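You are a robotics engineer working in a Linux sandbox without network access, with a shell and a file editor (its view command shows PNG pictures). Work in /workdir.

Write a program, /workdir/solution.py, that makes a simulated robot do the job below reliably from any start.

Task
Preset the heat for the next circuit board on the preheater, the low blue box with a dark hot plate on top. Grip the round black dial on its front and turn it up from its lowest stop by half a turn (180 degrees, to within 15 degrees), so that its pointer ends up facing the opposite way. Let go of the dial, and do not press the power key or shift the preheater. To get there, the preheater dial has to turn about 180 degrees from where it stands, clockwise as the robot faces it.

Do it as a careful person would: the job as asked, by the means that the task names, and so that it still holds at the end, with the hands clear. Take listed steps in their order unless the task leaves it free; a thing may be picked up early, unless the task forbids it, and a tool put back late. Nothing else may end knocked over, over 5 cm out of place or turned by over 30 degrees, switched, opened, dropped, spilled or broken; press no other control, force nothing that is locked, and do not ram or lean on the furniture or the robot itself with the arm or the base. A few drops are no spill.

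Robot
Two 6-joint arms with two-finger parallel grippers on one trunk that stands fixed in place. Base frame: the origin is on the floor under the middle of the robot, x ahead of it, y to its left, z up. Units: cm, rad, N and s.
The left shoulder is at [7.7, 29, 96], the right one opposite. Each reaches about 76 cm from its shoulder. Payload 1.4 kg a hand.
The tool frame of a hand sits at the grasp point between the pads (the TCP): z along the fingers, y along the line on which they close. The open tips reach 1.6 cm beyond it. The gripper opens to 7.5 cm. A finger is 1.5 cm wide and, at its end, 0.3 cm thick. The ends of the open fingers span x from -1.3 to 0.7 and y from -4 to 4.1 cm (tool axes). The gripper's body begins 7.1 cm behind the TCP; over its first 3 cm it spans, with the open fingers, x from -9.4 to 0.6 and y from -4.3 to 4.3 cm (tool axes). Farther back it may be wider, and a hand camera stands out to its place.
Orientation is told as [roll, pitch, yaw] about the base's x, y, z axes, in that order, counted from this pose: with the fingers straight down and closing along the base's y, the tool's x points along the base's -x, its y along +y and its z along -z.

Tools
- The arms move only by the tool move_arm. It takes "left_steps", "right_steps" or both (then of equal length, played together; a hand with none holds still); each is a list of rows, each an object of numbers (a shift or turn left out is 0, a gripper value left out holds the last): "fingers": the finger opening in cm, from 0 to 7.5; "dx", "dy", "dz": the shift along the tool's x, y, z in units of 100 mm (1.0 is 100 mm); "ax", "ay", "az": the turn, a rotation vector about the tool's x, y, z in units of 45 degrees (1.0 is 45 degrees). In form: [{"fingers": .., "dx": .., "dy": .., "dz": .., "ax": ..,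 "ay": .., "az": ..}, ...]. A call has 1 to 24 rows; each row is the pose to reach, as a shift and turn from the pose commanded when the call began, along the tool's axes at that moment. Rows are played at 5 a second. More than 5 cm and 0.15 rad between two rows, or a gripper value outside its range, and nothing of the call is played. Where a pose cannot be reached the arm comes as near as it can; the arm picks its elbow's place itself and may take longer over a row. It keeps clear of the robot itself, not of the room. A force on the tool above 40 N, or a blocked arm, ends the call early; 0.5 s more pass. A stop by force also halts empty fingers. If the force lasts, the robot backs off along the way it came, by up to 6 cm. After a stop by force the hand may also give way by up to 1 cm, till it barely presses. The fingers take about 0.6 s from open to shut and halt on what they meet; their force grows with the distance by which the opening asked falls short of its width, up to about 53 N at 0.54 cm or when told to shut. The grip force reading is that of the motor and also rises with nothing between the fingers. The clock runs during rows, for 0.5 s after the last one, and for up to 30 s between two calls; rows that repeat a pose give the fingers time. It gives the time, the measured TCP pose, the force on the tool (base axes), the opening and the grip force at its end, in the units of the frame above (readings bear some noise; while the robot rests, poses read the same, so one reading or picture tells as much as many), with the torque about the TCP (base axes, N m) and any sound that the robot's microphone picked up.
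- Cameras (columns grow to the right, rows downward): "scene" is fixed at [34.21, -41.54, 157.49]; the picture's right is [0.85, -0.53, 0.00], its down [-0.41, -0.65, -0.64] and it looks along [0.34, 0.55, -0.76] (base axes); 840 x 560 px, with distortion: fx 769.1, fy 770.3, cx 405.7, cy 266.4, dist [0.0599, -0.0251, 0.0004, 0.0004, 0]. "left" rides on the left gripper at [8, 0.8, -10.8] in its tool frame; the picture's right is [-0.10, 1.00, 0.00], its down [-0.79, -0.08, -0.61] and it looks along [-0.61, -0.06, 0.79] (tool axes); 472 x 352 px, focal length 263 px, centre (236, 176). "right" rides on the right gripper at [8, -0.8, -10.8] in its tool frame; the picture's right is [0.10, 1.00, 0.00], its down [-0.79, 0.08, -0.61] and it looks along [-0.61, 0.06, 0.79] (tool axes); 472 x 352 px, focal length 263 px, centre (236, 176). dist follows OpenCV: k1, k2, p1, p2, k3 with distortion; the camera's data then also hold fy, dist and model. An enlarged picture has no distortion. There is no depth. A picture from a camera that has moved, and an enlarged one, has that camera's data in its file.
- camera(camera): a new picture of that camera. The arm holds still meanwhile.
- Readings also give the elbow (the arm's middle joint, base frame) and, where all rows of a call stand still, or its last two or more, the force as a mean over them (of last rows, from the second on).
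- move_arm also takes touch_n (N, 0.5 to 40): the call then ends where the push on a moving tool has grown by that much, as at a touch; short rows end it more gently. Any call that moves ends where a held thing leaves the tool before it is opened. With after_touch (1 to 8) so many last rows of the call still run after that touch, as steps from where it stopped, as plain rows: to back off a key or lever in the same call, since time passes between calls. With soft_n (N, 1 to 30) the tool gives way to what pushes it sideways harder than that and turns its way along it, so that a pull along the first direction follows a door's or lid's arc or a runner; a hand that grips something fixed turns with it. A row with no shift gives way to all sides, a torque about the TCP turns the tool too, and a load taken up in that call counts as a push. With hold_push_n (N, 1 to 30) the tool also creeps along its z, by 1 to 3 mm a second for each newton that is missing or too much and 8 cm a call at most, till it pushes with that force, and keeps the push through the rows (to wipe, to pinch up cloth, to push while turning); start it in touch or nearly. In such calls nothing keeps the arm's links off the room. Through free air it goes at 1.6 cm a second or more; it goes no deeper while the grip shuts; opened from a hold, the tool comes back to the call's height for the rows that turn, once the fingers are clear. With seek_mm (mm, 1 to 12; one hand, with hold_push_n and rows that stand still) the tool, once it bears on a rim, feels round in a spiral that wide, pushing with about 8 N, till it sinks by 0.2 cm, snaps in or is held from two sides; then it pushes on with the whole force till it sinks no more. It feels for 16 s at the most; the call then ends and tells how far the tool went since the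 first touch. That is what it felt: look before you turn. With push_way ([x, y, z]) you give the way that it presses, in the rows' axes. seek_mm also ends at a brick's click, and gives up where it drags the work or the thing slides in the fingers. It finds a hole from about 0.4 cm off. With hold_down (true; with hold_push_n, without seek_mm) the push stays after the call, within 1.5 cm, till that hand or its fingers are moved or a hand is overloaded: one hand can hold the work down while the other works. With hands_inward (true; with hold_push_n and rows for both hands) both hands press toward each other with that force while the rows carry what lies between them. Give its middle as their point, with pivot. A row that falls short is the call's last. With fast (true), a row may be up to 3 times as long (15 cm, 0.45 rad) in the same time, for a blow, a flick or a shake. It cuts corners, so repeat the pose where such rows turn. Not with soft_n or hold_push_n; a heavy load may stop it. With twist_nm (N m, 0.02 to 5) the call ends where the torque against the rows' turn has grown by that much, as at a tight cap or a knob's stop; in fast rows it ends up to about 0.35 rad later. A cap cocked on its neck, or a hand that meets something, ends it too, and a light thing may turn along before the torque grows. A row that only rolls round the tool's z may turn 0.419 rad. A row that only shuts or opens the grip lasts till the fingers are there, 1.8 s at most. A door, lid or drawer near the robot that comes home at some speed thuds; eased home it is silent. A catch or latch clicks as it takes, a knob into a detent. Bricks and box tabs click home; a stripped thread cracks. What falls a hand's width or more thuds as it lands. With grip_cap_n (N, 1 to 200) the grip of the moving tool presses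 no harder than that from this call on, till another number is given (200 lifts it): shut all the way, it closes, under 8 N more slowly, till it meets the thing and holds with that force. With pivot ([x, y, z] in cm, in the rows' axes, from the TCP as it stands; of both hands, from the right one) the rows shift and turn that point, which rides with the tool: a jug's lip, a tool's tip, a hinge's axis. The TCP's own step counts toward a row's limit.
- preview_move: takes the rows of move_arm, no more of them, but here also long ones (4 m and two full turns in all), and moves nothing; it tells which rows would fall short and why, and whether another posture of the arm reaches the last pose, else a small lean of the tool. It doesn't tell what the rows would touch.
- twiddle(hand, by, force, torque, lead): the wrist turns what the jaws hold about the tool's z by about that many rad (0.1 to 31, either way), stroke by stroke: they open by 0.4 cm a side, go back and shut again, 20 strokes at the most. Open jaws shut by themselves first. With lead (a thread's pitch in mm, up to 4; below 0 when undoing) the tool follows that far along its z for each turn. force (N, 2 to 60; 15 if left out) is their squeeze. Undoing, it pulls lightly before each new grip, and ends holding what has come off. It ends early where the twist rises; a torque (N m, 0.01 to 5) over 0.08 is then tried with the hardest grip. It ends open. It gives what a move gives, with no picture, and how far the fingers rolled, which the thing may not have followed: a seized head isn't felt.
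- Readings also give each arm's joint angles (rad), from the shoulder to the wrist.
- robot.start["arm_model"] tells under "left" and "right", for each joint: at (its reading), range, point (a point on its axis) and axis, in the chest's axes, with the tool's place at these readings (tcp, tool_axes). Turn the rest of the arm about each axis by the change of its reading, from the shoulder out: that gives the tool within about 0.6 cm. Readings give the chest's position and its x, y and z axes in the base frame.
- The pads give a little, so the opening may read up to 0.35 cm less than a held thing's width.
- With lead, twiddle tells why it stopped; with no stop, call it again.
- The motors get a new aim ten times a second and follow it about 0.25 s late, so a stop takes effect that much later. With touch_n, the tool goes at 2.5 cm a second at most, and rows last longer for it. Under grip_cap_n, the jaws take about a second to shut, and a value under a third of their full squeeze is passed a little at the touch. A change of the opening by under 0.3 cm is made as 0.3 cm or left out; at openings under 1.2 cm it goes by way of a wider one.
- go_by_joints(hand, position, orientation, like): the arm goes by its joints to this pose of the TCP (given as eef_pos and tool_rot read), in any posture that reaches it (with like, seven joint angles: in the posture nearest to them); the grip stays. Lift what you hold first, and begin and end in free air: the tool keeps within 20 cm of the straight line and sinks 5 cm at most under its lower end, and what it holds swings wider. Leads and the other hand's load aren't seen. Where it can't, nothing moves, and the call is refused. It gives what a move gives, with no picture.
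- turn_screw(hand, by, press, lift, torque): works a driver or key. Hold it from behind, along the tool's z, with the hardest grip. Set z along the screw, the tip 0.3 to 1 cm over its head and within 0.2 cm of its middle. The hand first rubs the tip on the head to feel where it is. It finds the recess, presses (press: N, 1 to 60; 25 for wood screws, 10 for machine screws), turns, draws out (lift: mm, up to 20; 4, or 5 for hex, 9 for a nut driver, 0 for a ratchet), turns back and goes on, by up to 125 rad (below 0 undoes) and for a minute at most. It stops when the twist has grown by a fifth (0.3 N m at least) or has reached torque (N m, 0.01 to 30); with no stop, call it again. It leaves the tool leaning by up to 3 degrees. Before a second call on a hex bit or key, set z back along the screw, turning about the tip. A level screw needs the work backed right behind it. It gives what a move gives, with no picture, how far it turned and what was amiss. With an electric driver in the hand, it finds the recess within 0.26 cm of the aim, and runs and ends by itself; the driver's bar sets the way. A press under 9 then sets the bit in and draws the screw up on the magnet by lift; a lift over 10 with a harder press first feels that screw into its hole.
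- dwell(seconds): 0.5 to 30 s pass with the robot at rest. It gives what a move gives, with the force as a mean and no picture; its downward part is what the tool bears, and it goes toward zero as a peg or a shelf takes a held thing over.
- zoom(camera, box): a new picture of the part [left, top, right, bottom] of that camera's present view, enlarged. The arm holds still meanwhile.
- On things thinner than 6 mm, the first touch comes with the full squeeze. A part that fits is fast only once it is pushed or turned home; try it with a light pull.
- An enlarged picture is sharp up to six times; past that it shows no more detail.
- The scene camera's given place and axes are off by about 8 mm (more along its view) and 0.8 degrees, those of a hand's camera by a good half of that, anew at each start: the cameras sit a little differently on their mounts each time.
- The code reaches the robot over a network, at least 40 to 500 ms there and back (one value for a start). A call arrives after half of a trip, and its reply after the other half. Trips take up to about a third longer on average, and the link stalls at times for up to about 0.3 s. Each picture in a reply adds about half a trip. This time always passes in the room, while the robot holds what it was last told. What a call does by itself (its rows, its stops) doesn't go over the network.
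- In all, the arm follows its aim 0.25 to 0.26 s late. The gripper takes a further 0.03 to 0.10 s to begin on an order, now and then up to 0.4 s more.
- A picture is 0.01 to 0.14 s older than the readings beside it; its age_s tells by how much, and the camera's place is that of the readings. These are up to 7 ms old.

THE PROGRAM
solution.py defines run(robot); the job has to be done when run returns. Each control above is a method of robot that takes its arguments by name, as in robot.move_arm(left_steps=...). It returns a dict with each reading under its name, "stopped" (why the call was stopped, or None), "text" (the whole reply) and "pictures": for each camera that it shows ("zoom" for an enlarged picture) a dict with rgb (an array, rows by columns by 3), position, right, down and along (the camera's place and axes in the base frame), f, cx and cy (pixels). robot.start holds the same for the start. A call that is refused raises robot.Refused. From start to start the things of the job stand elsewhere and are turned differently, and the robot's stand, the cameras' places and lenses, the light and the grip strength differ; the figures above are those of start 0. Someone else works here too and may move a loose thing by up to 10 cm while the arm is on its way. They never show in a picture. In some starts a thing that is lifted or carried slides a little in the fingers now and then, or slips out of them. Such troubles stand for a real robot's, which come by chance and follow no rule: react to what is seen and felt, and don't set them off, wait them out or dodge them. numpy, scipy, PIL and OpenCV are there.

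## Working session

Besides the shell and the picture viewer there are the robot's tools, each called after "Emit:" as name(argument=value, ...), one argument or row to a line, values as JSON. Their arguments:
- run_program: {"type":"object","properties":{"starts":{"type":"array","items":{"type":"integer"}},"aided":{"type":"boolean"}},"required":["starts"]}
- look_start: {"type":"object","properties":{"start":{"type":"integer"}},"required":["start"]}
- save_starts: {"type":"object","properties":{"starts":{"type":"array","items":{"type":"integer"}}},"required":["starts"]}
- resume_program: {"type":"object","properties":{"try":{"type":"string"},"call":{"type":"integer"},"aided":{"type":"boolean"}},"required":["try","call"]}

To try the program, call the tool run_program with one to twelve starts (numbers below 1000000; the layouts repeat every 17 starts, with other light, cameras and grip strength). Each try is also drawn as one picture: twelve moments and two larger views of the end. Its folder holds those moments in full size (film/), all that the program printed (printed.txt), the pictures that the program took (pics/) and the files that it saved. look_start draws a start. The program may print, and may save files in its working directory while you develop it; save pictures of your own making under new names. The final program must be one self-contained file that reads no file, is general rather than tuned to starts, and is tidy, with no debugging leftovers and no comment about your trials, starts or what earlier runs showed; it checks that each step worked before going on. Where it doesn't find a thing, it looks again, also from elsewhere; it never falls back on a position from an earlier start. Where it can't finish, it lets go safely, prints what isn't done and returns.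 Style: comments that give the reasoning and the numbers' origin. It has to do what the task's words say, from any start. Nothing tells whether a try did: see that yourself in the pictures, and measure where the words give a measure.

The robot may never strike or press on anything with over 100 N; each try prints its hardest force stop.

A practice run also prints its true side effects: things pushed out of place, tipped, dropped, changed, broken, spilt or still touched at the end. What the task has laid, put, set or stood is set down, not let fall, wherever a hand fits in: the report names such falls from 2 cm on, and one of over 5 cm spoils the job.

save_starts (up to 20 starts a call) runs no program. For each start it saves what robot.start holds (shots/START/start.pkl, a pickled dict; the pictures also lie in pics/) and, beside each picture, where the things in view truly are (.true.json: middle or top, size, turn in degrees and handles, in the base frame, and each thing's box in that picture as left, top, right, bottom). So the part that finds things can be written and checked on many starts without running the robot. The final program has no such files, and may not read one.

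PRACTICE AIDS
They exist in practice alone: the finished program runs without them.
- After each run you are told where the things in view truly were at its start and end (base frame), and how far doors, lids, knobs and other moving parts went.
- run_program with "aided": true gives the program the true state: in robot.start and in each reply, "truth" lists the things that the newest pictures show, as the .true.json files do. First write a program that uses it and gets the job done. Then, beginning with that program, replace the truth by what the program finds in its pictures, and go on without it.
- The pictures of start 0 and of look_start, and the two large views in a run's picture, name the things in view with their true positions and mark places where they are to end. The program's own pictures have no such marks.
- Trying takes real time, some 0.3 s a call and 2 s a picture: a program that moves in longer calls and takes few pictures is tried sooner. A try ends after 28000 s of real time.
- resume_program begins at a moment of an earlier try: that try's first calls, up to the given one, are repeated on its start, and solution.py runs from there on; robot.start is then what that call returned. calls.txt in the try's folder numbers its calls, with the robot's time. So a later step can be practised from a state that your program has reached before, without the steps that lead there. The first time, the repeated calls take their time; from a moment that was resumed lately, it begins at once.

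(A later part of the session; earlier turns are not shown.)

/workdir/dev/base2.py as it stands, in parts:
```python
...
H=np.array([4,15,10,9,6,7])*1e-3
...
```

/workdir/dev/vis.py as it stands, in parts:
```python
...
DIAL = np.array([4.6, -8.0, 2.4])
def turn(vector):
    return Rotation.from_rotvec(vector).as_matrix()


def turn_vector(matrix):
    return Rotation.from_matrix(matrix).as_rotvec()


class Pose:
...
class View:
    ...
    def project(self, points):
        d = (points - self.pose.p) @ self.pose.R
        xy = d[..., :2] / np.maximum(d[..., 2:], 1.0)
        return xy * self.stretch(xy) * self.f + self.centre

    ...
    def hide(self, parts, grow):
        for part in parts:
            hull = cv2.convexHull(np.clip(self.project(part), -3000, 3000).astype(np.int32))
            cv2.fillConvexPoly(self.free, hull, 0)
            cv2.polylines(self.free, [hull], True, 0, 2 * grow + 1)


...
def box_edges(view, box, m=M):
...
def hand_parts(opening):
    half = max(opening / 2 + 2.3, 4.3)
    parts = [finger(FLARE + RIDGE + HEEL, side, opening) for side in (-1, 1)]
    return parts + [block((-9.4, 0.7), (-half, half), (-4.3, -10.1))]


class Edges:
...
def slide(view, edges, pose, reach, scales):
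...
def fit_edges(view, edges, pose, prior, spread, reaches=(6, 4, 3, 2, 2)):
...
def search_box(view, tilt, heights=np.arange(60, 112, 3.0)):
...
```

```bash
cd /workdir; cat dev/vis.py; echo ------; cat dev/t_scene.py; echo -----; cat solution.py | tail -60
```

```text
import cv2
import numpy as np
from scipy.spatial.transform import Rotation

X, Y, Z = np.eye(3)
M = dict(panel_x=11.35, panel_z0=0.65, panel_z1=4.3, dx0=-4.4, dx1=1.7, dz0=1.6, dz1=3.3, dy=-8.04,
         label_x=3.55, ly0=-7.3, ly1=-6.4, top=4.6, plate_x=10.6, py0=-5.8, py1=7.1, skirt_r=1.1, skirt_l=0.25,
         face_r=0.85, face_l=1.72, key_x=9.0, key_z=2.6, key_r=0.78, body_x=11.45, plate_z=5.0)
DIAL = np.array([4.6, -8.0, 2.4])


def turn(vector):
    return Rotation.from_rotvec(vector).as_matrix()


def turn_vector(matrix):
    return Rotation.from_matrix(matrix).as_rotvec()


class Pose:
    def __init__(self, p, R):
        self.p, self.R = np.asarray(p, float), np.asarray(R, float)

    def __matmul__(self, other):
        if isinstance(other, Pose):
            return Pose(self.R @ other.p + self.p, self.R @ other.R)
        return np.asarray(other) @ self.R.T + self.p

    def inverse(self):
        return Pose(-self.p @ self.R, self.R.T)

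    def nudged(self, shift, spin=(0, 0, 0), about=(0, 0, 0)):
        centre, R = self @ about, turn(spin)
        return Pose(centre + R @ (self.p - centre) + shift, R @ self.R)


class View:
    def __init__(self, picture):
        self.rgb = picture["rgb"].astype(np.float32)
        self.pose = Pose(picture["position"], np.array([picture[k] for k in ("right", "down", "along")]).T)
        self.f = np.array([picture["f"], picture.get("fy", picture["f"])])
        self.centre = np.array([picture["cx"], picture["cy"]]) - 0.5
        self.k = picture.get("dist", (0, 0))[:2]
        self.free = np.ones(self.rgb.shape[:2], np.float32)
        self.level = cv2.GaussianBlur(self.rgb.mean(2), (0, 0), 6) + 15

    def stretch(self, xy):
        r2 = np.minimum((xy ** 2).sum(-1, keepdims=True), 2.0)
        return 1 + self.k[0] * r2 + self.k[1] * r2 ** 2

    def project(self, points):
        d = (points - self.pose.p) @ self.pose.R
        xy = d[..., :2] / np.maximum(d[..., 2:], 1.0)
        return xy * self.stretch(xy) * self.f + self.centre

    def ray(self, pixel):
        xy = (pixel - self.centre) / self.f
        return self.pose.R @ np.append(xy / self.stretch(xy), 1.0)

    def hide(self, parts, grow):
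        for part in parts:
            hull = cv2.convexHull(np.clip(self.project(part), -3000, 3000).astype(np.int32))
            cv2.fillConvexPoly(self.free, hull, 0)
            cv2.polylines(self.free, [hull], True, 0, 2 * grow + 1)


def sample(image, pixels):
    flat = pixels.reshape(-1, 2).astype(np.float32)
    rows = np.resize(flat, (-(-len(flat) // 1000), 1000, 2))
    values = cv2.remap(image, rows, None, cv2.INTER_LINEAR).reshape(rows.shape[0] * 1000, -1)[:len(flat)]
    return values.reshape(pixels.shape[:-1] + image.shape[2:])


BRIGHTER, LESS_RED, BLUER, MORE_BLUE = (1 / 3, 1 / 3, 1 / 3), (-1, 0, 0), (-1, 0, 1), (0, 0, 1)


def line(a, b, outward, change, name, n):
    a, b = np.array(a, float), np.array(b, float)
    return [(a + t * (b - a), (b - a) / np.linalg.norm(b - a), outward, change, name) for t in (np.arange(n) + 0.5) / n]


def ring(centre, radius, name, n):
    angles = np.arange(n) * 2 * np.pi / n
    return [(centre + radius * d, np.cross(Y, d), d, BRIGHTER, name) for d in np.outer(np.sin(angles), X) + np.outer(np.cos(angles), Z)]


def box_edges(view, box, m=M):
    eye = box.inverse() @ view.pose.p
    edges = []
    g = lambda *k: [m[i] for i in k]
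    front, top = (-8 - eye[1]) / np.linalg.norm(eye - DIAL), (eye[2] - 5) / np.linalg.norm(eye - DIAL)
    x0, x1, z0, z1, y = g('dx0', 'dx1', 'dz0', 'dz1', 'dy')
    if front > 0.15:
        edges += line((x0, y, z0), (x1, y, z0), -Z, BRIGHTER, "display", 14) + line((x0, y, z1), (x1, y, z1), Z, BRIGHTER, "display", 14)
        edges += line((x0, y, z0), (x0, y, z1), -X, BRIGHTER, "display", 8) + line((x1, y, z0), (x1, y, z1), X, BRIGHTER, "display", 8)
        x, z0, z1 = g('panel_x', 'panel_z0', 'panel_z1')
        edges += line((-x, y, z0), (x, y, z0), -Z, LESS_RED, "panel", 36) + line((-x, y, z1), (x, y, z1), Z, LESS_RED, "panel", 36)
        edges += line((x, y, z0), (x, y, z1), X, LESS_RED, "panel_r", 10)
        edges += ring(np.array([m['key_x'], -8.1, m['key_z']]), m['key_r'], "key", 16)
        dial = ring(DIAL - 0.04 * Y, m['skirt_r'], "dial", 32) + ring(DIAL - m['skirt_l'] * Y, m['skirt_r'], "dial", 32) + ring(DIAL - m['face_l'] * Y, m['face_r'], "dial", 32)
        hull = cv2.convexHull(view.project(box @ np.array([e[0] for e in dial])).astype(np.float32))
        inside = lambda e: cv2.pointPolygonTest(hull, tuple(view.project(box @ e[0])), True)
        edges = [e for e in edges if inside(e) < -2] + [e for e in dial if inside(e) < 0.05]
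    x, y0, y1, z, zp = g('plate_x', 'py0', 'py1', 'top', 'plate_z')
    if top > 0.02:
        edges += line((-x, y0, z), (x, y0, z), -Y, MORE_BLUE, "plate_f", 20)
    if top > 0.2:
        edges += line((-x, y1, zp), (x, y1, zp), Y, MORE_BLUE, "plate_b", 20)
        for s in (-1, 1):
            h = z if s * eye[0] > x else zp
            edges += line((s * x, y0, h), (s * x, y1, h), s * X, MORE_BLUE, "plate_s", 14)
        x, y0, y1 = g('label_x', 'ly0', 'ly1')
        edges += line((-x, y0, z), (x, y0, z), -Y, BLUER, "label", 10) + line((-x, y1, z), (x, y1, z), Y, BLUER, "label", 10)
        edges += line((-x, y0, z), (-x, y1, z), -X, BLUER, "label", 3) + line((x, y0, z), (x, y1, z), X, BLUER, "label", 3)
    return edges


FLARE = ((0.7, 0, 1.6), (-0.45, 0, 1.6), (-1.25, 0, 0.69), (-2.1, 0.03, -0.27), (-3.27, 0.12, -1.62))
RIDGE = ((0.7, 0.28, 1.45), (0.7, 0.52, 0.3), (0.7, 0.72, -0.85), (0.72, 0.93, -1.6), (0.72, 1.53, -3.1))
HEEL = ((0.7, 0, -4.3), (0.7, 2.1, -4.3), (-9.4, 0, -4.3), (-9.4, 2.1, -4.3), (-6.2, 0.2, -3.2), (-4.7, 0.2, -2.6))


def finger(points, side, opening):
    return (np.array(points) + opening / 2 * Y) * (1, side, 1)


def finger_edges(opening):
    edges = []
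    for side in (-1, 1):
        for outline, outward in ((FLARE, -side * Y), (RIDGE, side * Y)):
            points = finger(outline, side, opening)
                edges += line(a, b, outward, BRIGHTER, f"finger {side}", 5)
        edges += line(*finger(((0.7, 0.05, 1.6), (0.7, 0.2, 1.6)), side, opening), Z, BRIGHTER, f"tip {side}", 4)
    return edges


def block(x, y, z):
    return np.stack(np.meshgrid(x, y, z), -1).reshape(-1, 3).astype(float)


def hand_parts(opening):
    half = max(opening / 2 + 2.3, 4.3)
    parts = [finger(FLARE + RIDGE + HEEL, side, opening) for side in (-1, 1)]
    return parts + [block((-9.4, 0.7), (-half, half), (-4.3, -10.1))]


class Edges:
    def __init__(self, edges):
        self.points, self.tangents, self.outward, self.change, self.names = (np.array(column) for column in zip(*edges))

    def in_picture(self, view, pose):
        at, ahead, out = (view.project(pose @ (self.points + 0.05 * d)) for d in (0, self.tangents, self.outward))
        normal = (ahead - at)[:, ::-1] * (1, -1)
        normal *= np.sign((normal * (out - at)).sum(1, keepdims=True))
        return at, normal / (np.linalg.norm(normal, axis=1, keepdims=True) + 1e-9)

    def contrast(self, view, image, at, normal, half):
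        normal = normal.reshape(len(at), *[1] * (at.ndim - 2), 2)
        step = sample(image, at + half * normal) - sample(image, at - half * normal)
        usable = sample(view.free, at) > 0.99
        return np.einsum("n...c,nc->n...", step, self.change) / (sample(view.level, at) + 1e-3) * usable


def slide(view, edges, pose, reach, scales):
    image = cv2.GaussianBlur(view.rgb, (0, 0), 1.2)
    shifts = block(*[np.arange(-reach, reach + 1, 1.5)] * 2, 0)[:, :2]
    sight = pose @ edges.points.mean(0) - view.pose.p
    best = (-np.inf, pose)
    for scale in scales:
        trial = pose.nudged(sight * (scale - 1))
        at, normal = edges.in_picture(view, trial)
        score = np.clip(edges.contrast(view, image, at[:, None] + shifts, normal, 1.5), -0.15, 0.3).sum(0)
        if score.max() > best[0]:
            shift = shifts[score.argmax()] / view.f * scale * (sight @ view.pose.R[:, 2])
            best = (score.max(), trial.nudged(view.pose.R[:, :2] @ shift))
    return best[1]


def find_edges(view, image, edges, pose, reach):
    at, normal = edges.in_picture(view, pose)
    offsets = np.arange(-reach, reach + 0.1, 0.25)
    contrast = edges.contrast(view, image, at[:, None] + offsets[:, None] * normal[:, None], normal, 0.75)
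    peak = np.zeros_like(contrast)
    peak[:, 1:-1] = contrast[:, 1:-1] * (contrast[:, 1:-1] >= np.maximum(contrast[:, :-2], contrast[:, 2:]))
    pick = np.clip((np.minimum(peak, 0.5) * np.exp(-(offsets / reach) ** 2)).argmax(1), 1, len(offsets) - 2)
    n = np.arange(len(at))
    a, b, c = (contrast[n, pick + i] for i in (-1, 0, 1))
    offset = offsets[pick] + 0.125 * np.clip((a - c) / np.minimum(a - 2 * b + c, -1e-6), -1, 1)
    return at + offset[:, None] * normal, normal, np.clip((peak[n, pick] - 0.03) / 0.1, 0, 1)


def fit_edges(view, edges, pose, prior, spread, reaches=(6, 4, 3, 2, 2)):
    image = cv2.GaussianBlur(view.rgb, (0, 0), 0.7)
    about = edges.points.mean(0)
    firm = np.repeat(1 / np.array(spread), 3)
    for reach in reaches:
        found, normal, weight = find_edges(view, image, edges, pose, reach)
        miss = lambda p: ((view.project(p @ edges.points) - found) * normal).sum(1)
        for _ in range(3):
            error = miss(pose)
            slope = np.array([miss(pose.nudged(d[:3], d[3:], about)) - error for d in 1e-4 * np.eye(6)]).T / 1e-4
            w = np.sqrt(weight) / (1 + (3 * error / reach) ** 2)
            off = np.r_[pose @ about - prior @ about, turn_vector(pose.R @ prior.R.T)]
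            step = np.linalg.lstsq(np.vstack([slope * w[:, None], np.diag(firm)]), -np.r_[error * w, off * firm], rcond=None)[0]
            pose = pose.nudged(step[:3], step[3:], about)
    seen = sample(view.free, view.project(pose @ edges.points)) > 0.99
    good = (np.abs(miss(pose)) < 0.8) & (weight > 0.3) & seen
    return pose, {str(name): (int(good[edges.names == name].sum()), int(seen[edges.names == name].sum())) for name in np.unique(edges.names)}


def spots():
    span = np.linspace
    table = [  # points, facing, brightness, blueness
        (block(span(-3, 3, 8), -6.85, 4.6), Z, 0.6, -1.0),
        (block(np.r_[span(-10.5, -4.5, 6), span(4.5, 10.5, 6)], (-7.3, -6.5), 4.6), Z, 0.35, 0.45),
        (block((-11.1, 11.1), span(-5, 7, 6), 4.6), Z, 0.35, 0.45),
        (block(span(-9.8, 9.8, 8), span(-5, 6.3, 5), 5.0), Z, 0.25, 0),
        (block(np.r_[span(-10.5, -5.2, 5), 2.4, 6.8, 7.5, 10.5], -8, (1.2, 2.4, 3.8)), -Y, 0.6, 0),
        (block(span(-3.9, 1.2, 6), -8, (2.0, 2.9)), -Y, 0.0, 0),
        (block((4.2, 5.0), (-8.3, -9.5), (2.0, 2.8)), -Y, 0.15, 0),
        (block(-11.5, span(-7, 7, 6), (1.5, 3.5)), -X, 0.2, 0.45),
        (block(11.5, span(-7, 7, 6), (1.5, 3.5)), X, 0.2, 0.45),
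        (np.r_[block((-12.7, 12.7), span(-8, 8, 6), 4.6), block(span(-11, 11, 8), 9.2, 4.6)], Z, 0.9, 0),
    ]
    return [np.concatenate([np.broadcast_to(row[i], (len(row[0]),) + np.shape(row[i])[-1:]) for row in table]) for i in range(4)]


SPOTS, SPOT_FACING, SPOT_BRIGHTNESS, SPOT_BLUENESS = spots()
LABEL = np.array([0, -6.85, 4.6])


def likeness(view, colours, label, R):
    """label (n,3), R (n,3,3)"""
    points = label[:, None] + (SPOTS - LABEL) @ R.transpose(0, 2, 1)
    sight = view.pose.p - points
    facing = (sight * (SPOT_FACING @ R.transpose(0, 2, 1))).sum(-1) / np.linalg.norm(sight, axis=-1)
    values = sample(colours, view.project(points))
    weight = np.clip(3 * facing, 0, 1)
    share = (weight * values[..., 2]).sum(1) / (weight.sum(1) + 1e-6)
    weight = weight * values[..., 2]
    weight /= weight.sum(1, keepdims=True) + 1e-6
    score = 0
    for a, b in ((values[..., 0], SPOT_BRIGHTNESS), (values[..., 1], SPOT_BLUENESS)):
        a, b = a - (weight * a).sum(1, keepdims=True), b - (weight @ b)[:, None]
        score = score + 0.5 * (weight * a * b).sum(1) / np.sqrt(((weight * a * a).sum(1) + 1e-3) * ((weight * b * b).sum(1) + 1e-3))
    return score * np.minimum(1, share / 0.6)


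def search_box(view, tilt, heights=np.arange(60, 112, 3.0)):
    rgb = cv2.GaussianBlur(view.rgb, (0, 0), 0.8)
    grey = rgb.mean(2)
    bench = grey > np.percentile(grey, 75)
    r, g, b = (rgb / rgb[bench].mean(0)).transpose(2, 0, 1)
    blueness = (b - r) / (b + r + 0.15)
    colours = np.dstack([np.minimum((r + g + b) / 3, 1) ** 0.7, np.clip(blueness, -0.6, 0.3), view.free]).astype(np.float32)
    yellow = ((np.minimum(r, g) - b) / (r + b + 0.15) > 0.17) & (g > 0.65 * r) & (view.free > 0)
    count, marks = cv2.connectedComponents(cv2.dilate(yellow.astype(np.uint8), np.ones((5, 5))))
    near_blue = cv2.blur((blueness > 0.08).astype(np.float32), (15, 15))
    blobs = [np.argwhere(yellow & (marks == i)) for i in range(1, count)]
    blobs = sorted((p for p in blobs if len(p) >= 4), key=lambda p: -near_blue[tuple(p.T)].sum())[:6]
    rng = np.random.default_rng(0)
    best = (0, None)
    for blob in blobs:
        ray = view.ray(blob.mean(0)[::-1])
        height, yaw, along = block(heights, np.radians(np.arange(0, 360, 8)), (-2, 0, 2)).T
        R = turn(np.outer(yaw, Z))
        distance = (height - view.pose.p[2]) / min(ray[2], -1e-3)
        label = view.pose.p + np.outer(distance, ray) + along[:, None] * R[:, :, 0]
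        score = likeness(view, colours, label, R) * (distance > 10)
        if score.max() < 0.25:
            continue
        label, R = label[score.argmax()], R[score.argmax()]
        start = np.zeros(7)
        spread = np.diag(np.array([0.4, 0.4, 0.4, 0.04, tilt, tilt, 0.07]) ** 2)
        for _ in range(12):
            d = rng.multivariate_normal(start, spread, 200)
            labels, Rs = label + d[:, :3] + np.outer(d[:, 3], label - view.pose.p), turn(d[:, 4:]) @ R
            score = likeness(view, colours, labels, Rs)
            elite = np.argsort(0.005 * (d[:, 4:6] ** 2).sum(1) / tilt ** 2 - score)[:25]
            start, spread = d[elite].mean(0), 0.4 * spread + np.cov(d[elite].T)
        i = elite[0]
        if score[i] > best[0]:
            best = (score[i], Pose(labels[i] - Rs[i] @ LABEL, Rs[i]))
    return best
------
from vis import *
from util import start,truth
import glob,time,sys
np.set_printoptions(precision=2,suppress=True,linewidth=220)
S=sorted(int(p.split('/')[-1]) for p in glob.glob('../shots/*'))
for s in S:
    st=start(s);b=truth(s)['board preheater'];T=Pose(np.array(b['centre'])-2.5*Z,turn(np.radians(b['yaw'])*Z))
    v=View(st['pictures']['scene']);t=time.time()
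    sc,B=search_box(v,0.015)
    if B is None: print(s,'none');continue
    f=lambda B:(B@DIAL-T@DIAL,np.degrees(turn_vector(B.R@T.R.T)))
    t1=time.time()-t
    up=Pose(B.p,turn(np.arctan2(B.R[1,0],B.R[0,0])*Z))
    B2,c=fit_edges(v,Edges(box_edges(v,B)),B,up,(3,0.02),(4,3,2,2))
    print(s,'%.2f %.1fs'%(sc,t1),*f(B),'|',*f(B2),sum(a for a,b in c.values()),sum(b for a,b in c.values()))
-----
            d=q[i]-s.at[i];Ri=np.eye(3)+np.sin(d)*s.K[i]+(1-np.cos(d))*s.K2[i]
            t=t+R@(s.pt[i]-Ri@s.pt[i]);R=R@Ri
        return R@s.p0+t,R@s.R0,np.array(P),np.array(A)
    def ik(s,p,R,q,margin=0.03,it=60):
        q=q.copy()
        for _ in range(it):
            pp,RR,P,A=s.fk(q)
            e=np.r_[p-pp,20*rv(R@RR.T)]
            if np.linalg.norm(e)<0.003: return q
            J=np.vstack([np.cross(A,pp-P).T,20*A.T])
            dq=J.T@np.linalg.solve(J@J.T+0.1*np.eye(6),e)
            dq*=min(1,0.35/np.abs(dq).max())
            q=np.clip(q+dq,s.lim[:,0]+margin,s.lim[:,1]-margin)
        raise ValueError('ik')
    def play(s,Q,fingers=None,comp=1.0,hold=1,**kw):
        c0=s.q+s.e;p0,R0_=s.fk(c0)[:2];rows=[];e=s.e.copy();qp=s.q
        for q in Q:
            d=q-qp
            e=np.where(np.abs(d)>0.0015,np.sign(d)*H*comp,e);qp=np.where(np.abs(d)>0.0015,q,qp)
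            c=q+e;p,R=s.fk(c)[:2]
            row=dict(zip(('dx','dy','dz','ax','ay','az'),map(float,np.r_[R0_.T@(p-p0)/10,rv(R0_.T@R)/(np.pi/4)])))
            if fingers is not None: row['fingers']=fingers
            rows.append(row)
        s.r=s.robot.move_arm(**{s.h+'_steps':rows+[rows[-1]]*hold},**kw)
        s.raw=s.raw+c-c0
        s.q=np.array(s.r[s.h+'_joint angles'])[K];s.e=np.clip(c-s.q,-H*1.2,H*1.2)
        s.goal=Q[-1]
    def path(s,poses,fingers=None,tag='',**kw):
        Q=[];q=s.q
        for p,R in poses: q=s.ik(p,R,q);Q.append(q)
        for i in range(0,len(Q),22): s.play(Q[i:i+22],fingers,**kw)
        pm,Rm=pose(s.r,s.h)
        extra=[k for k in s.r if 'short' in k]
        print(tag,'t',s.r['t'],'err',pm-p,np.round(np.degrees(rv(Rm@R.T)),1),'dq',np.round(1000*(s.q-s.goal)),'raw',np.round(1000*(s.raw-s.q)),'F',s.r[s.h+'_wrist_force'],'T',s.r[s.h+'_torque'],'w',s.r[s.h+'_gripper_width'],s.r[s.h+'_grasp_force'],s.r['stopped'] or '',[(k,s.r[k]) for k in extra] or '')
    def to(s,p,R,fingers=None,step=2.5,**kw):
        p0,R0_=s.fk(s.q)[:2]
        w=rv(R0_.T@R);n=int(max(1,np.ceil(np.linalg.norm(p-p0)/step),np.ceil(np.linalg.norm(w)/0.08)))
        s.path([(p0+(p-p0)*t,R0_@rm(w*t)) for t in np.arange(1,n+1)/n],fingers,**kw)
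    def shot(s,tag,box=None,cam=None):
        r=s.robot.zoom(camera=cam or s.h,box=box) if box else s.robot.camera(camera=cam or s.h)
        s.log.append((tag,list(r['pictures'].values())[0],{k:v for k,v in s.r.items() if k!='pictures'},r['truth']))
def things(r): return {t['name']:t for t in r['truth']}
def run(robot):
    logs={}
    arms={h:Arm(robot,h) for h in('left','right')}
    Rt=rm([0,-0.35,0])@R0
    for h,sg in(('left',1),('right',-1)):
        A=arms[h];p=A.fk(A.q)[0]
        A.to(np.array([p[0]+2,p[1],103]),Rt);A.to(np.array([30,33.*sg,104]),Rt)
    for h,sg in(('left',1),('right',-1)):
        A=arms[h]
        A.to(np.array([42,-2+10*sg,100]),rm([0,0,-0.6*sg])@rm([0,-0.45,0])@R0)
        A.to(np.array([43,-2+10*sg,90]),rm([0,0,-0.6*sg])@rm([0,-0.15,0])@R0)
        for w in (7.5,5,2.5,0):
            A.to(np.array([43,-2+10*sg,90]),rm([0,0,-0.6*sg])@rm([0,-0.15,0])@R0,fingers=w,hold=4)
            A.shot(f'w{w}');A.shot(f'z{w}',[118,110,354,286])
        A.to(np.array([42,-2+10*sg,100]),rm([0,0,-0.6*sg])@rm([0,-0.45,0])@R0)
        A.to(np.array([30,33.*sg,104]),Rt)
        logs[h]=A.log
    pickle.dump(logs,open('log.pkl','wb'))
```

View /workdir/start0/pics/000_scene.png

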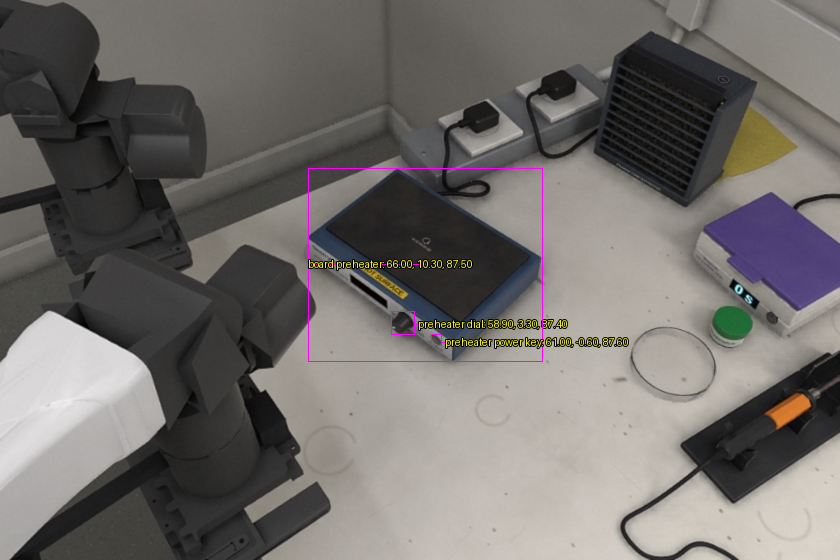

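```bash
cd /workdir/dev; ls ../runs; cat > sheet.py <<'EOF'
import pickle,sys,cv2,numpy as np
L=pickle.load(open(sys.argv[1],'rb'))
ims=[]
for tag,p,r,t in L:
    im=cv2.resize(p['rgb'][...,::-1],(472,352)).copy()
    cv2.putText(im,tag+' f=%.0f %s'%(p['f'],p['rgb'].shape[:2]),(5,20),0,0.6,(0,0,255),2);ims.append(im)
while len(ims)%4: ims.append(ims[0]*0)
cv2.imwrite('/tmp/sheet.png',np.vstack([np.hstack(ims[i:i+4]) for i in range(0,len(ims),4)]))
EOF
python sheet.py ../runs/006_start13/log.pkl; python -c "
import pickle
L=pickle.load(open('../runs/006_start13/log.pkl','rb'));print(L[0][3]);print(L[0][1].keys())"; nproc
```

```text
002_start13
004_start13
005_start13
005_start15
005_start33
005_start4
006_start13
006_start15
006_start33
006_start4
007_start0
007_start15
008_start15
008_start3
009_start20
009_start3
[{'name': 'preheater dial', 'centre': [55.2, 2.9, 87.4], 'handles': [[55.1, 3.0, 87.4]], 'moves': 'turns', 'axis': [0.98, -0.19, 0.0], 'pivot': [56.1, 2.8, 87.4], 'now': 0.0, 'shut_open': [0.0, 240.0]}, {'name': 'board preheater', 'centre': [64.8, 5.8, 87.5], 'size': [23.0, 16.0, 5.0], 'yaw': -101.0, 'tilt': 0, 'foot_top_z': [85.0, 90.0]}, {'name': 'preheater power key', 'centre': [55.3, -1.5, 87.6], 'handles': [[55.1, -1.5, 87.6]], 'moves': 'slides', 'axis': [0.98, -0.19, 0.0], 'now': -0.0, 'shut_open': [0.0, 0.2]}, {'name': 'pliers', 'centre': [48.2, -30.1, 85.8], 'size': [17.3, 4.0, 1.6], 'yaw': -90.0, 'tilt': 1, 'foot_top_z': [84.8, 86.7], 'handles': [[49.0, -26.1, 85.7]]}, {'name': 'preheater cord', 'centre': [77.5, 20.4, 87.4], 'corners': [[80.9, 29.7, 91.2], [78.3, 29.2, 91.1], [74.7, 12.1, 86.5], [79.1, 13.0, 85.3]], 'top_z': 91.2}, {'name': 'glass dish', 'centre': [82.0, -10.5, 85.7], 'size': [8.8, 8.8, 1.4], 'yaw': -90.0, 'tilt': 0, 'foot_top_z': [85.0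, 86.4]}]
dict_keys(['position', 'right', 'down', 'along', 'f', 'cx', 'cy', 'age_s', 'rgb'])
2
```

View /tmp/sheet.png

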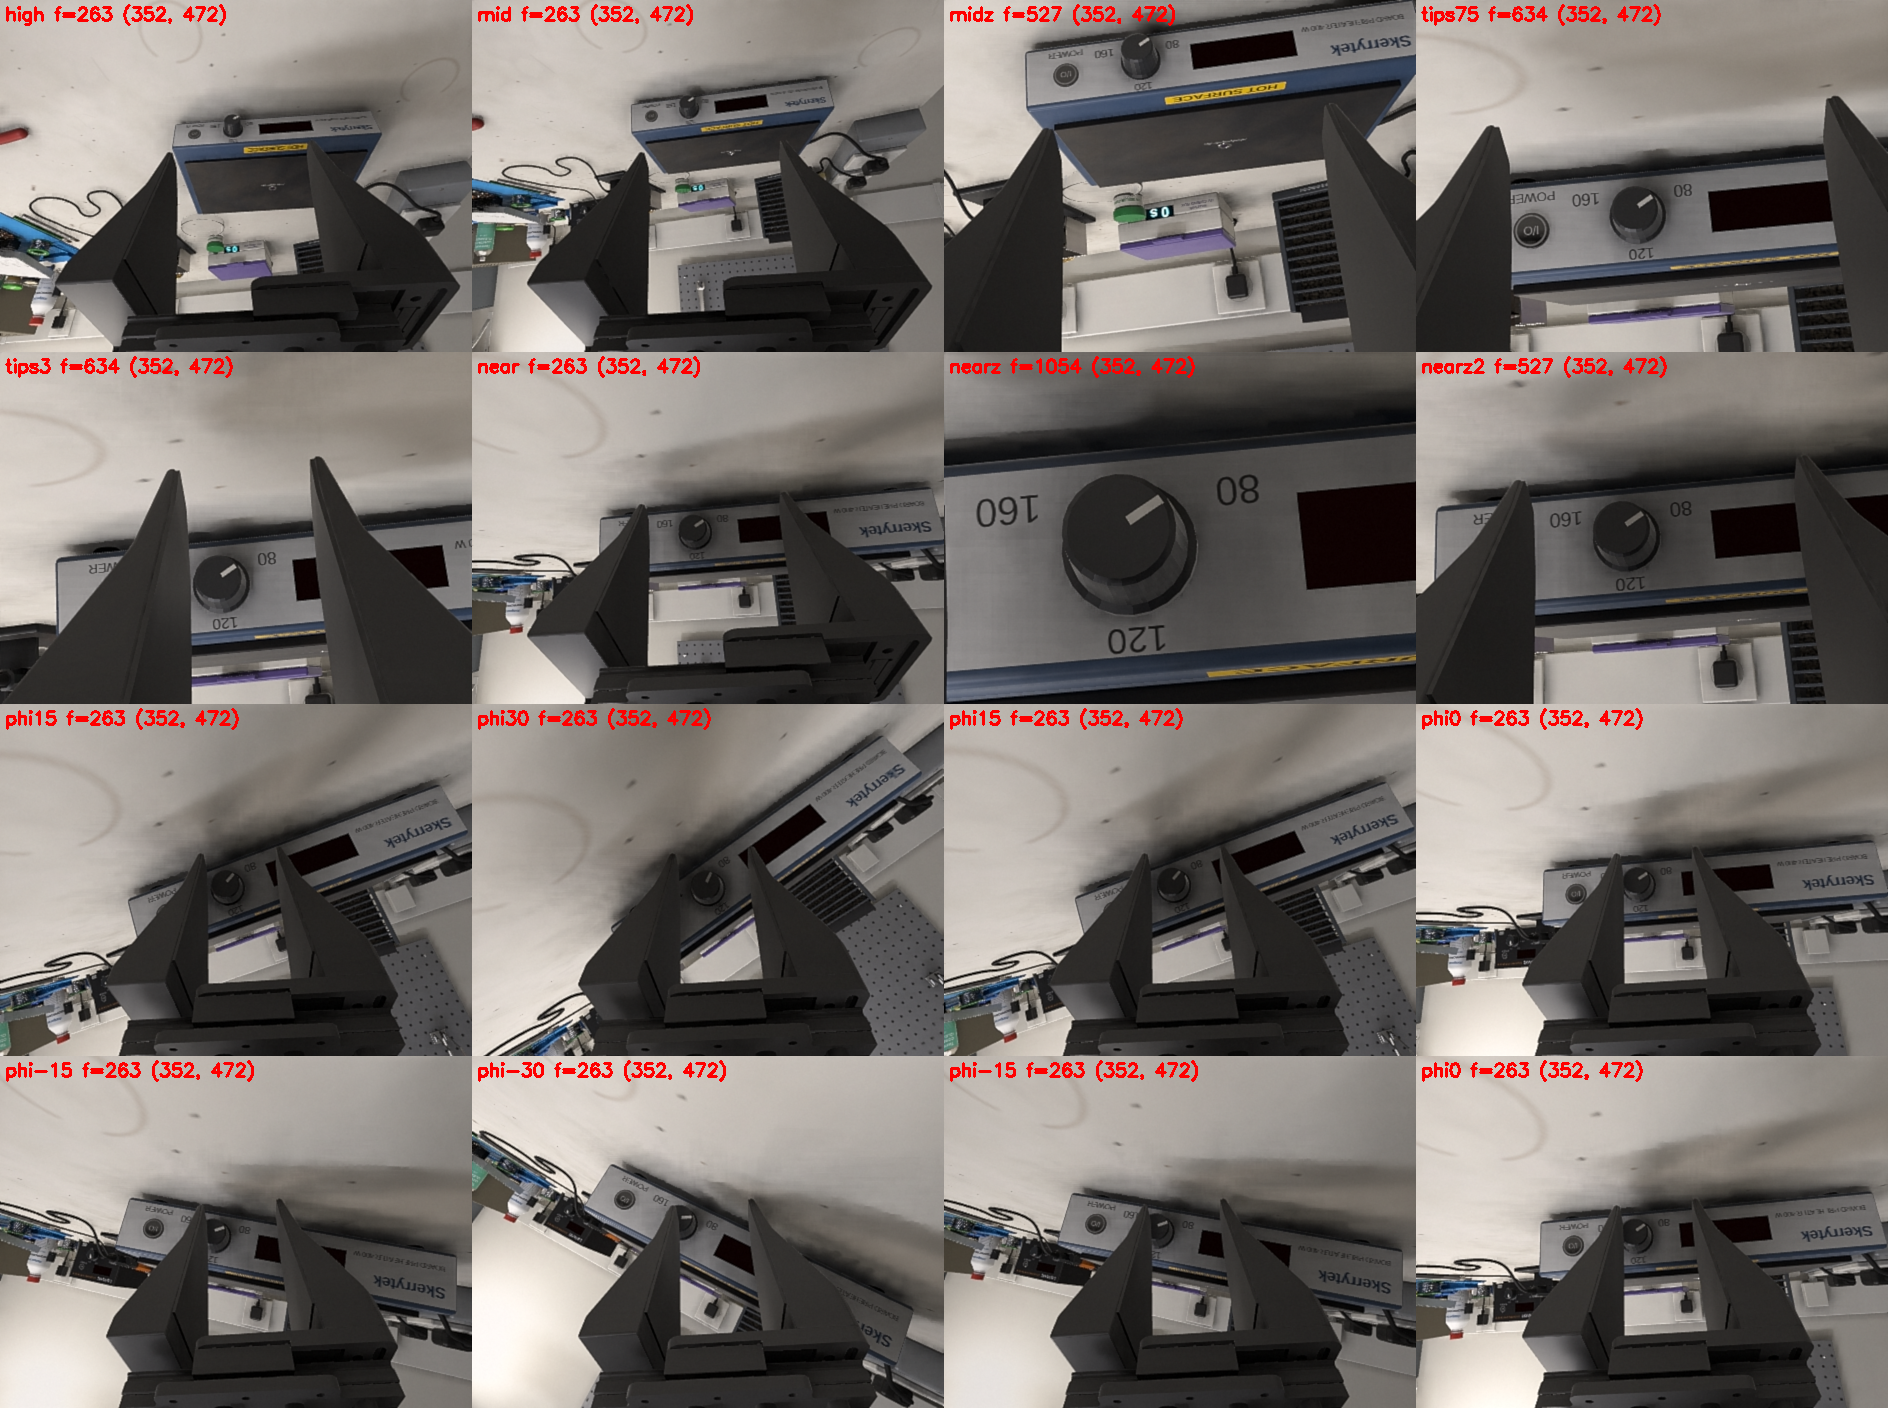

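```bash
cd /workdir/dev; cat > t_hand.py <<'EOF'
from vis import *
import pickle,time,sys
np.set_printoptions(precision=2,suppress=True,linewidth=220)
R0=np.diag([-1.,1,-1])
def tool(r,h): return Pose(r[h+'_eef_pos'],Rotation.from_euler('xyz',r[h+'_tool_rot']).as_matrix()@R0)
def draw(v,E,B,scale=2,extra=None):
    im=cv2.resize(v.rgb[...,::-1].astype(np.uint8),None,fx=scale,fy=scale,interpolation=cv2.INTER_CUBIC).copy()
    for e,b,c in [(E,B,(0,255,0))]+(extra or []):
        for u in v.project(b@e.points): cv2.circle(im,tuple(np.round(((u+0.5)*scale-0.5)*16).astype(int)),12,c,-1,cv2.LINE_AA,4)
    return im
if __name__=='__main__':
  out=[];ims=[]
  for s in (13,4,33):
    L=pickle.load(open(f'../runs/006_start{s}/log.pkl','rb'))
    b=[t for t in L[0][3] if t['name']=='board preheater'][0]
    T=Pose(np.array(b['centre'])-2.5*Z,turn(np.radians(b['yaw'])*Z));B=None
    for tag,p,r,t in L:
        v=View(p);H=tool(r,'left');w=r['left_gripper_width']
        v.hide([H@q for q in hand_parts(w)],int(p['f']/263*10))
        t0=time.time();sc=0
        if tag in('high','mid'): sc,B=search_box(v,0.06)
        E=Edges(box_edges(v,B));k=p['f']/263
        B1=slide(v,E,B,12*k,(0.97,1,1.03))
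        B2,c=fit_edges(v,Edges(box_edges(v,B1)),B1,B,(1,0.05))
        B=B2
        print(s,tag,'%.2f %.1fs'%(sc,time.time()-t0),B@DIAL-T@DIAL,np.degrees(turn_vector(B.R@T.R.T)),' '.join(f'{k}:{a}/{b}' for k,(a,b) in c.items()))
        out.append((s,tag,p,r,B.p,B.R))
        if s==13 and tag in('high','midz','nearz2','nearz'): ims.append(draw(v,Edges(box_edges(v,B)),B))
  pickle.dump(out,open('hand_fits.pkl','wb'))
  cv2.imwrite('/tmp/o.png',np.vstack([np.hstack(ims[:2]),np.hstack(ims[2:])]))
EOF
python t_hand.py
```

```text
13 high 0.91 0.2s [ 2.99 -3.08  4.49] [-3.82 -8.92 -1.34] dial:32/37 display:31/37 key:11/16 label:11/19 panel:58/63 panel_r:5/9 plate_b:13/13 plate_f:15/15 plate_s:17/17
13 mid 0.91 0.2s [ 0.34 -1.25  1.  ] [-0.88 -3.93 -0.72] dial:28/37 display:44/44 key:8/16 label:17/26 panel:63/69 panel_r:1/10 plate_b:15/15 plate_f:19/19 plate_s:17/19
13 midz 0.00 0.1s [ 1.42 -1.77  1.59] [-2.03 -5.2  -1.46] dial:18/37 display:28/44 key:2/16 label:13/26 panel:67/67 panel_r:0/9 plate_b:16/16 plate_f:17/17 plate_s:7/14
13 tips75 0.00 0.1s [ 2.24 -1.89  0.49] [-2.22 -5.78 -1.3 ] dial:2/38 display:9/26 key:3/15 panel:6/39 panel_r:0/0 plate_f:0/12
13 tips3 0.00 0.1s [ 2.54 -0.57  0.34] [-1.41 -6.11 -1.52] dial:4/32 display:6/20 key:0/0 panel:0/21 panel_r:0/0 plate_f:0/5
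13 near 0.00 0.0s [ 2.73 -0.24 -0.43] [-2.05 -4.94  0.32] dial:2/39 display:3/32 key:2/15 label:0/11 panel:13/60 panel_r:0/1 plate_b:2/11 plate_f:0/14 plate_s:3/22
13 nearz 0.00 0.2s [ 3.15 -1.04  0.37] [-2.04 -5.72  0.69] dial:1/36 display:1/16 key:3/9 panel:0/28 panel_r:0/0 plate_f:0/9
13 nearz2 0.00 0.1s [ 3.01 -0.66 -0.45] [-2.06 -6.9   0.32] dial:2/37 display:5/28 key:2/12 label:0/11 panel:5/39 panel_r:0/1 plate_b:2/11 plate_f:0/9 plate_s:0/11
13 phi15 0.00 0.0s [ 3.86  0.3  -0.68] [-2.3  -4.49  2.48] dial:1/32 display:13/38 key:0/0 label:0/15 panel:15/55 panel_r:0/1 plate_b:2/12 plate_f:0/14 plate_s:3/18
13 phi30 0.00 0.0s [ 3.5   0.33 -0.75] [-2.92 -4.13  2.37] dial:2/37 display:14/44 key:0/0 panel:16/57 panel_r:0/0 plate_f:0/16
13 phi15 0.00 0.0s [ 4.28  1.39 -0.75] [-2.05 -2.99  3.28] dial:1/24 display:15/44 key:1/10 label:0/18 panel:19/61 panel_r:0/0 plate_b:0/12 plate_f:0/16 plate_s:10/27
13 phi0 0.00 0.0s [ 4.28  0.77 -0.44] [-1.62 -3.17  2.87] dial:1/20 display:12/38 key:1/6 panel:12/60 panel_r:0/2 plate_f:0/13
13 phi-15 0.00 0.0s [ 4.38  0.92 -0.48] [-1.45 -3.42  2.52] dial:1/15 display:8/28 key:4/9 panel:8/51 panel_r:0/2 plate_f:0/11
13 phi-30 0.00 0.0s [ 3.89 -0.34 -0.52] [-1.02 -3.33  2.25] dial:5/29 display:0/12 key:1/10 panel:8/46 panel_r:0/10 plate_f:0/7
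13 phi-15 0.00 0.0s [ 3.89 -0.51 -0.36] [-1.26 -3.46  1.5 ] dial:2/37 display:5/23 key:3/4 panel:13/54 panel_r:1/10 plate_f:0/11
13 phi0 0.00 0.0s [ 3.69 -0.09 -0.55] [-1.86 -3.09  1.49] dial:2/38 display:10/31 key:0/0 panel:11/59 panel_r:0/6 plate_f:1/12
4 high 0.86 0.2s [ 1.04 -1.77  0.03] [-0.92 -3.63 -1.81] dial:32/38 display:27/34 key:10/16 label:11/17 panel:60/62 panel_r:0/10 plate_b:13/13 plate_f:13/13 plate_s:14/16
4 mid 0.77 0.3s [ 1.23 -1.28  0.71] [-1.35 -4.84 -1.22] dial:20/38 display:44/44 key:6/16 label:19/26 panel:68/69 panel_r:0/10 plate_b:0/13 plate_f:20/20 plate_s:22/28
4 midz 0.00 0.1s [ 0.83 -0.7   0.97] [ 0.21 -3.91 -0.96] dial:2/11 display:2/16 key:3/7 label:13/26 panel:29/29 panel_r:5/5 plate_b:14/14 plate_f:17/17 plate_s:19/20
4 tips75 0.00 0.1s [ 0.9  -2.11  0.75] [-0.92 -4.53 -1.21] dial:14/37 display:6/20 key:2/16 panel:37/37 panel_r:0/0 plate_f:11/11
4 tips3 0.00 0.1s [ 0.71 -1.74  0.93] [-2.99 -6.95  2.06] dial:21/39 display:19/19 key:0/0 panel:19/20 panel_r:0/1 plate_f:0/4
4 near 0.00 0.0s [ 0.76 -1.72  0.69] [-2.35 -5.95  1.31] dial:19/38 display:21/21 key:0/6 panel:41/50 panel_r:0/0 plate_f:8/11
4 nearz 0.00 0.2s [ 0.64 -1.66  0.7 ] [-3.56 -6.25  1.01] dial:15/36 display:3/15 key:0/6 panel:22/27 panel_r:0/0 plate_f:0/8
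4 nearz2 0.00 0.1s [ 0.56 -1.51  0.75] [-3.47 -7.11  2.36] dial:22/37 display:13/16 key:0/6 panel:25/31 panel_r:0/1 plate_f:0/8
4 phi15 0.00 0.0s [ 0.62 -2.01  0.95] [-3.23 -6.09  1.47] dial:19/36 display:26/26 key:0/0 panel:38/47 panel_r:0/1 plate_f:3/12
4 phi30 0.00 0.0s [ 0.58 -2.06  1.26] [-2.77 -5.15  0.95] dial:22/39 display:29/29 key:0/0 panel:52/52 panel_r:0/0 plate_f:3/12
4 phi15 0.00 0.0s [ 0.7  -1.94  1.03] [-2.4  -5.05 -0.52] dial:20/38 display:19/27 key:0/0 panel:49/49 panel_r:0/3 plate_f:12/12
4 phi0 0.00 0.0s [ 0.81 -1.8   0.82] [-1.76 -4.73 -1.1 ] dial:8/36 display:23/23 key:0/1 panel:47/48 panel_r:0/10 plate_f:10/10
4 phi-15 0.00 0.0s [ 0.66 -1.36  0.52] [-3.6  -6.44 -0.24] dial:13/36 display:17/17 key:1/9 panel:49/49 panel_r:0/10 plate_f:0/7
4 phi-30 0.00 0.0s [ 0.27 -1.48  0.15] [-2.89 -5.53 -1.96] dial:18/37 display:0/1 key:15/16 panel:43/43 panel_r:0/10 plate_f:2/7
4 phi-15 0.00 0.0s [ 0.45 -1.22  0.56] [-5.22 -7.18 -1.03] dial:18/39 display:18/18 key:5/11 panel:50/50 panel_r:0/10 plate_f:0/7
4 phi0 0.00 0.0s [ 0.53 -1.35  0.72] [-5.3  -7.05 -0.85] dial:21/37 display:23/23 key:1/4 panel:49/49 panel_r:0/10 plate_f:0/10
33 high 0.94 0.2s [ 0.65 -0.59 -0.47] [-0.83  0.11  0.39] dial:33/37 display:43/44 key:12/16 label:13/19 panel:52/67 panel_r:8/10 plate_b:13/13 plate_f:16/16 plate_s:19/19
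33 mid 0.91 0.1s [ 0.69 -0.64  0.03] [-1.15  0.29  0.45] dial:30/37 display:37/44 key:12/16 label:16/26 panel:39/69 panel_r:9/10 plate_b:16/16 plate_f:20/20 plate_s:24/28
33 midz 0.00 0.1s [ 0.41 -0.56  0.1 ] [-1.14  0.3   0.32] dial:0/0 display:0/0 key:1/4 label:17/26 panel:17/18 panel_r:4/4 plate_b:16/16 plate_f:18/18 plate_s:19/21
33 tips75 0.00 0.1s [ 1.87 -0.54 -0.06] [-1.43 -0.69  0.45] dial:13/37 display:6/20 key:2/16 panel:38/38 panel_r:0/0 plate_f:11/11
33 tips3 0.00 0.1s [ 1.42 -0.49  0.11] [-0.97 -4.02  4.18] dial:23/36 display:23/23 key:0/0 panel:20/23 panel_r:0/2 plate_f:1/6
33 near 0.00 0.0s [ 1.13 -0.49  0.1 ] [-1.07 -3.57  2.48] dial:22/36 display:30/30 key:0/6 panel:47/58 panel_r:0/1 plate_f:3/14
33 nearz 0.00 0.2s [ 1.04 -0.49  0.11] [-1.28 -3.12  3.75] dial:10/37 display:9/14 key:0/6 panel:17/18 panel_r:0/0 plate_f:0/8
33 nearz2 0.00 0.1s [ 1.38 -0.51  0.05] [-1.22 -1.01  0.95] dial:7/36 display:16/20 key:0/7 panel:35/35 panel_r:0/1 plate_f:9/9
33 phi15 0.00 0.0s [ 1.3  -0.45  0.04] [-1.51 -0.88  0.09] dial:17/37 display:25/32 key:0/0 panel:56/56 panel_r:0/4 plate_f:13/13
33 phi30 0.00 0.0s [ 1.42 -0.08 -0.09] [-1.46 -0.81  0.41] dial:12/39 display:30/38 key:0/0 panel:54/54 panel_r:0/0 plate_f:14/14
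33 phi15 0.00 0.0s [ 1.47 -0.19  0.04] [-1.61 -0.93  0.29] dial:18/38 display:25/33 key:0/0 panel:56/56 panel_r:0/3 plate_f:12/12
33 phi0 0.00 0.0s [ 0.59 -0.35  0.36] [-2.5  -4.46 -0.78] dial:27/38 display:26/29 key:1/4 panel:51/57 panel_r:10/10 plate_f:0/11
33 phi-15 0.00 0.0s [ 0.67 -0.2   0.36] [-2.72 -5.53 -1.06] dial:22/38 display:21/22 key:5/9 panel:44/52 panel_r:5/10 plate_f:0/9
33 phi-30 0.00 0.0s [ 0.68 -0.23  0.4 ] [-2.73 -5.   -1.84] dial:26/39 display:4/8 key:8/16 panel:38/47 panel_r:3/10 plate_f:0/6
33 phi-15 0.00 0.0s [ 0.52 -0.42  0.41] [-2.67 -5.31 -1.22] dial:25/37 display:22/23 key:7/11 panel:45/53 panel_r:4/10 plate_f:0/8
33 phi0 0.00 0.0s [ 0.52 -0.42  0.34] [-2.76 -5.55 -1.09] dial:21/38 display:26/27 key:0/1 panel:48/52 panel_r:8/9 plate_f:0/11
```

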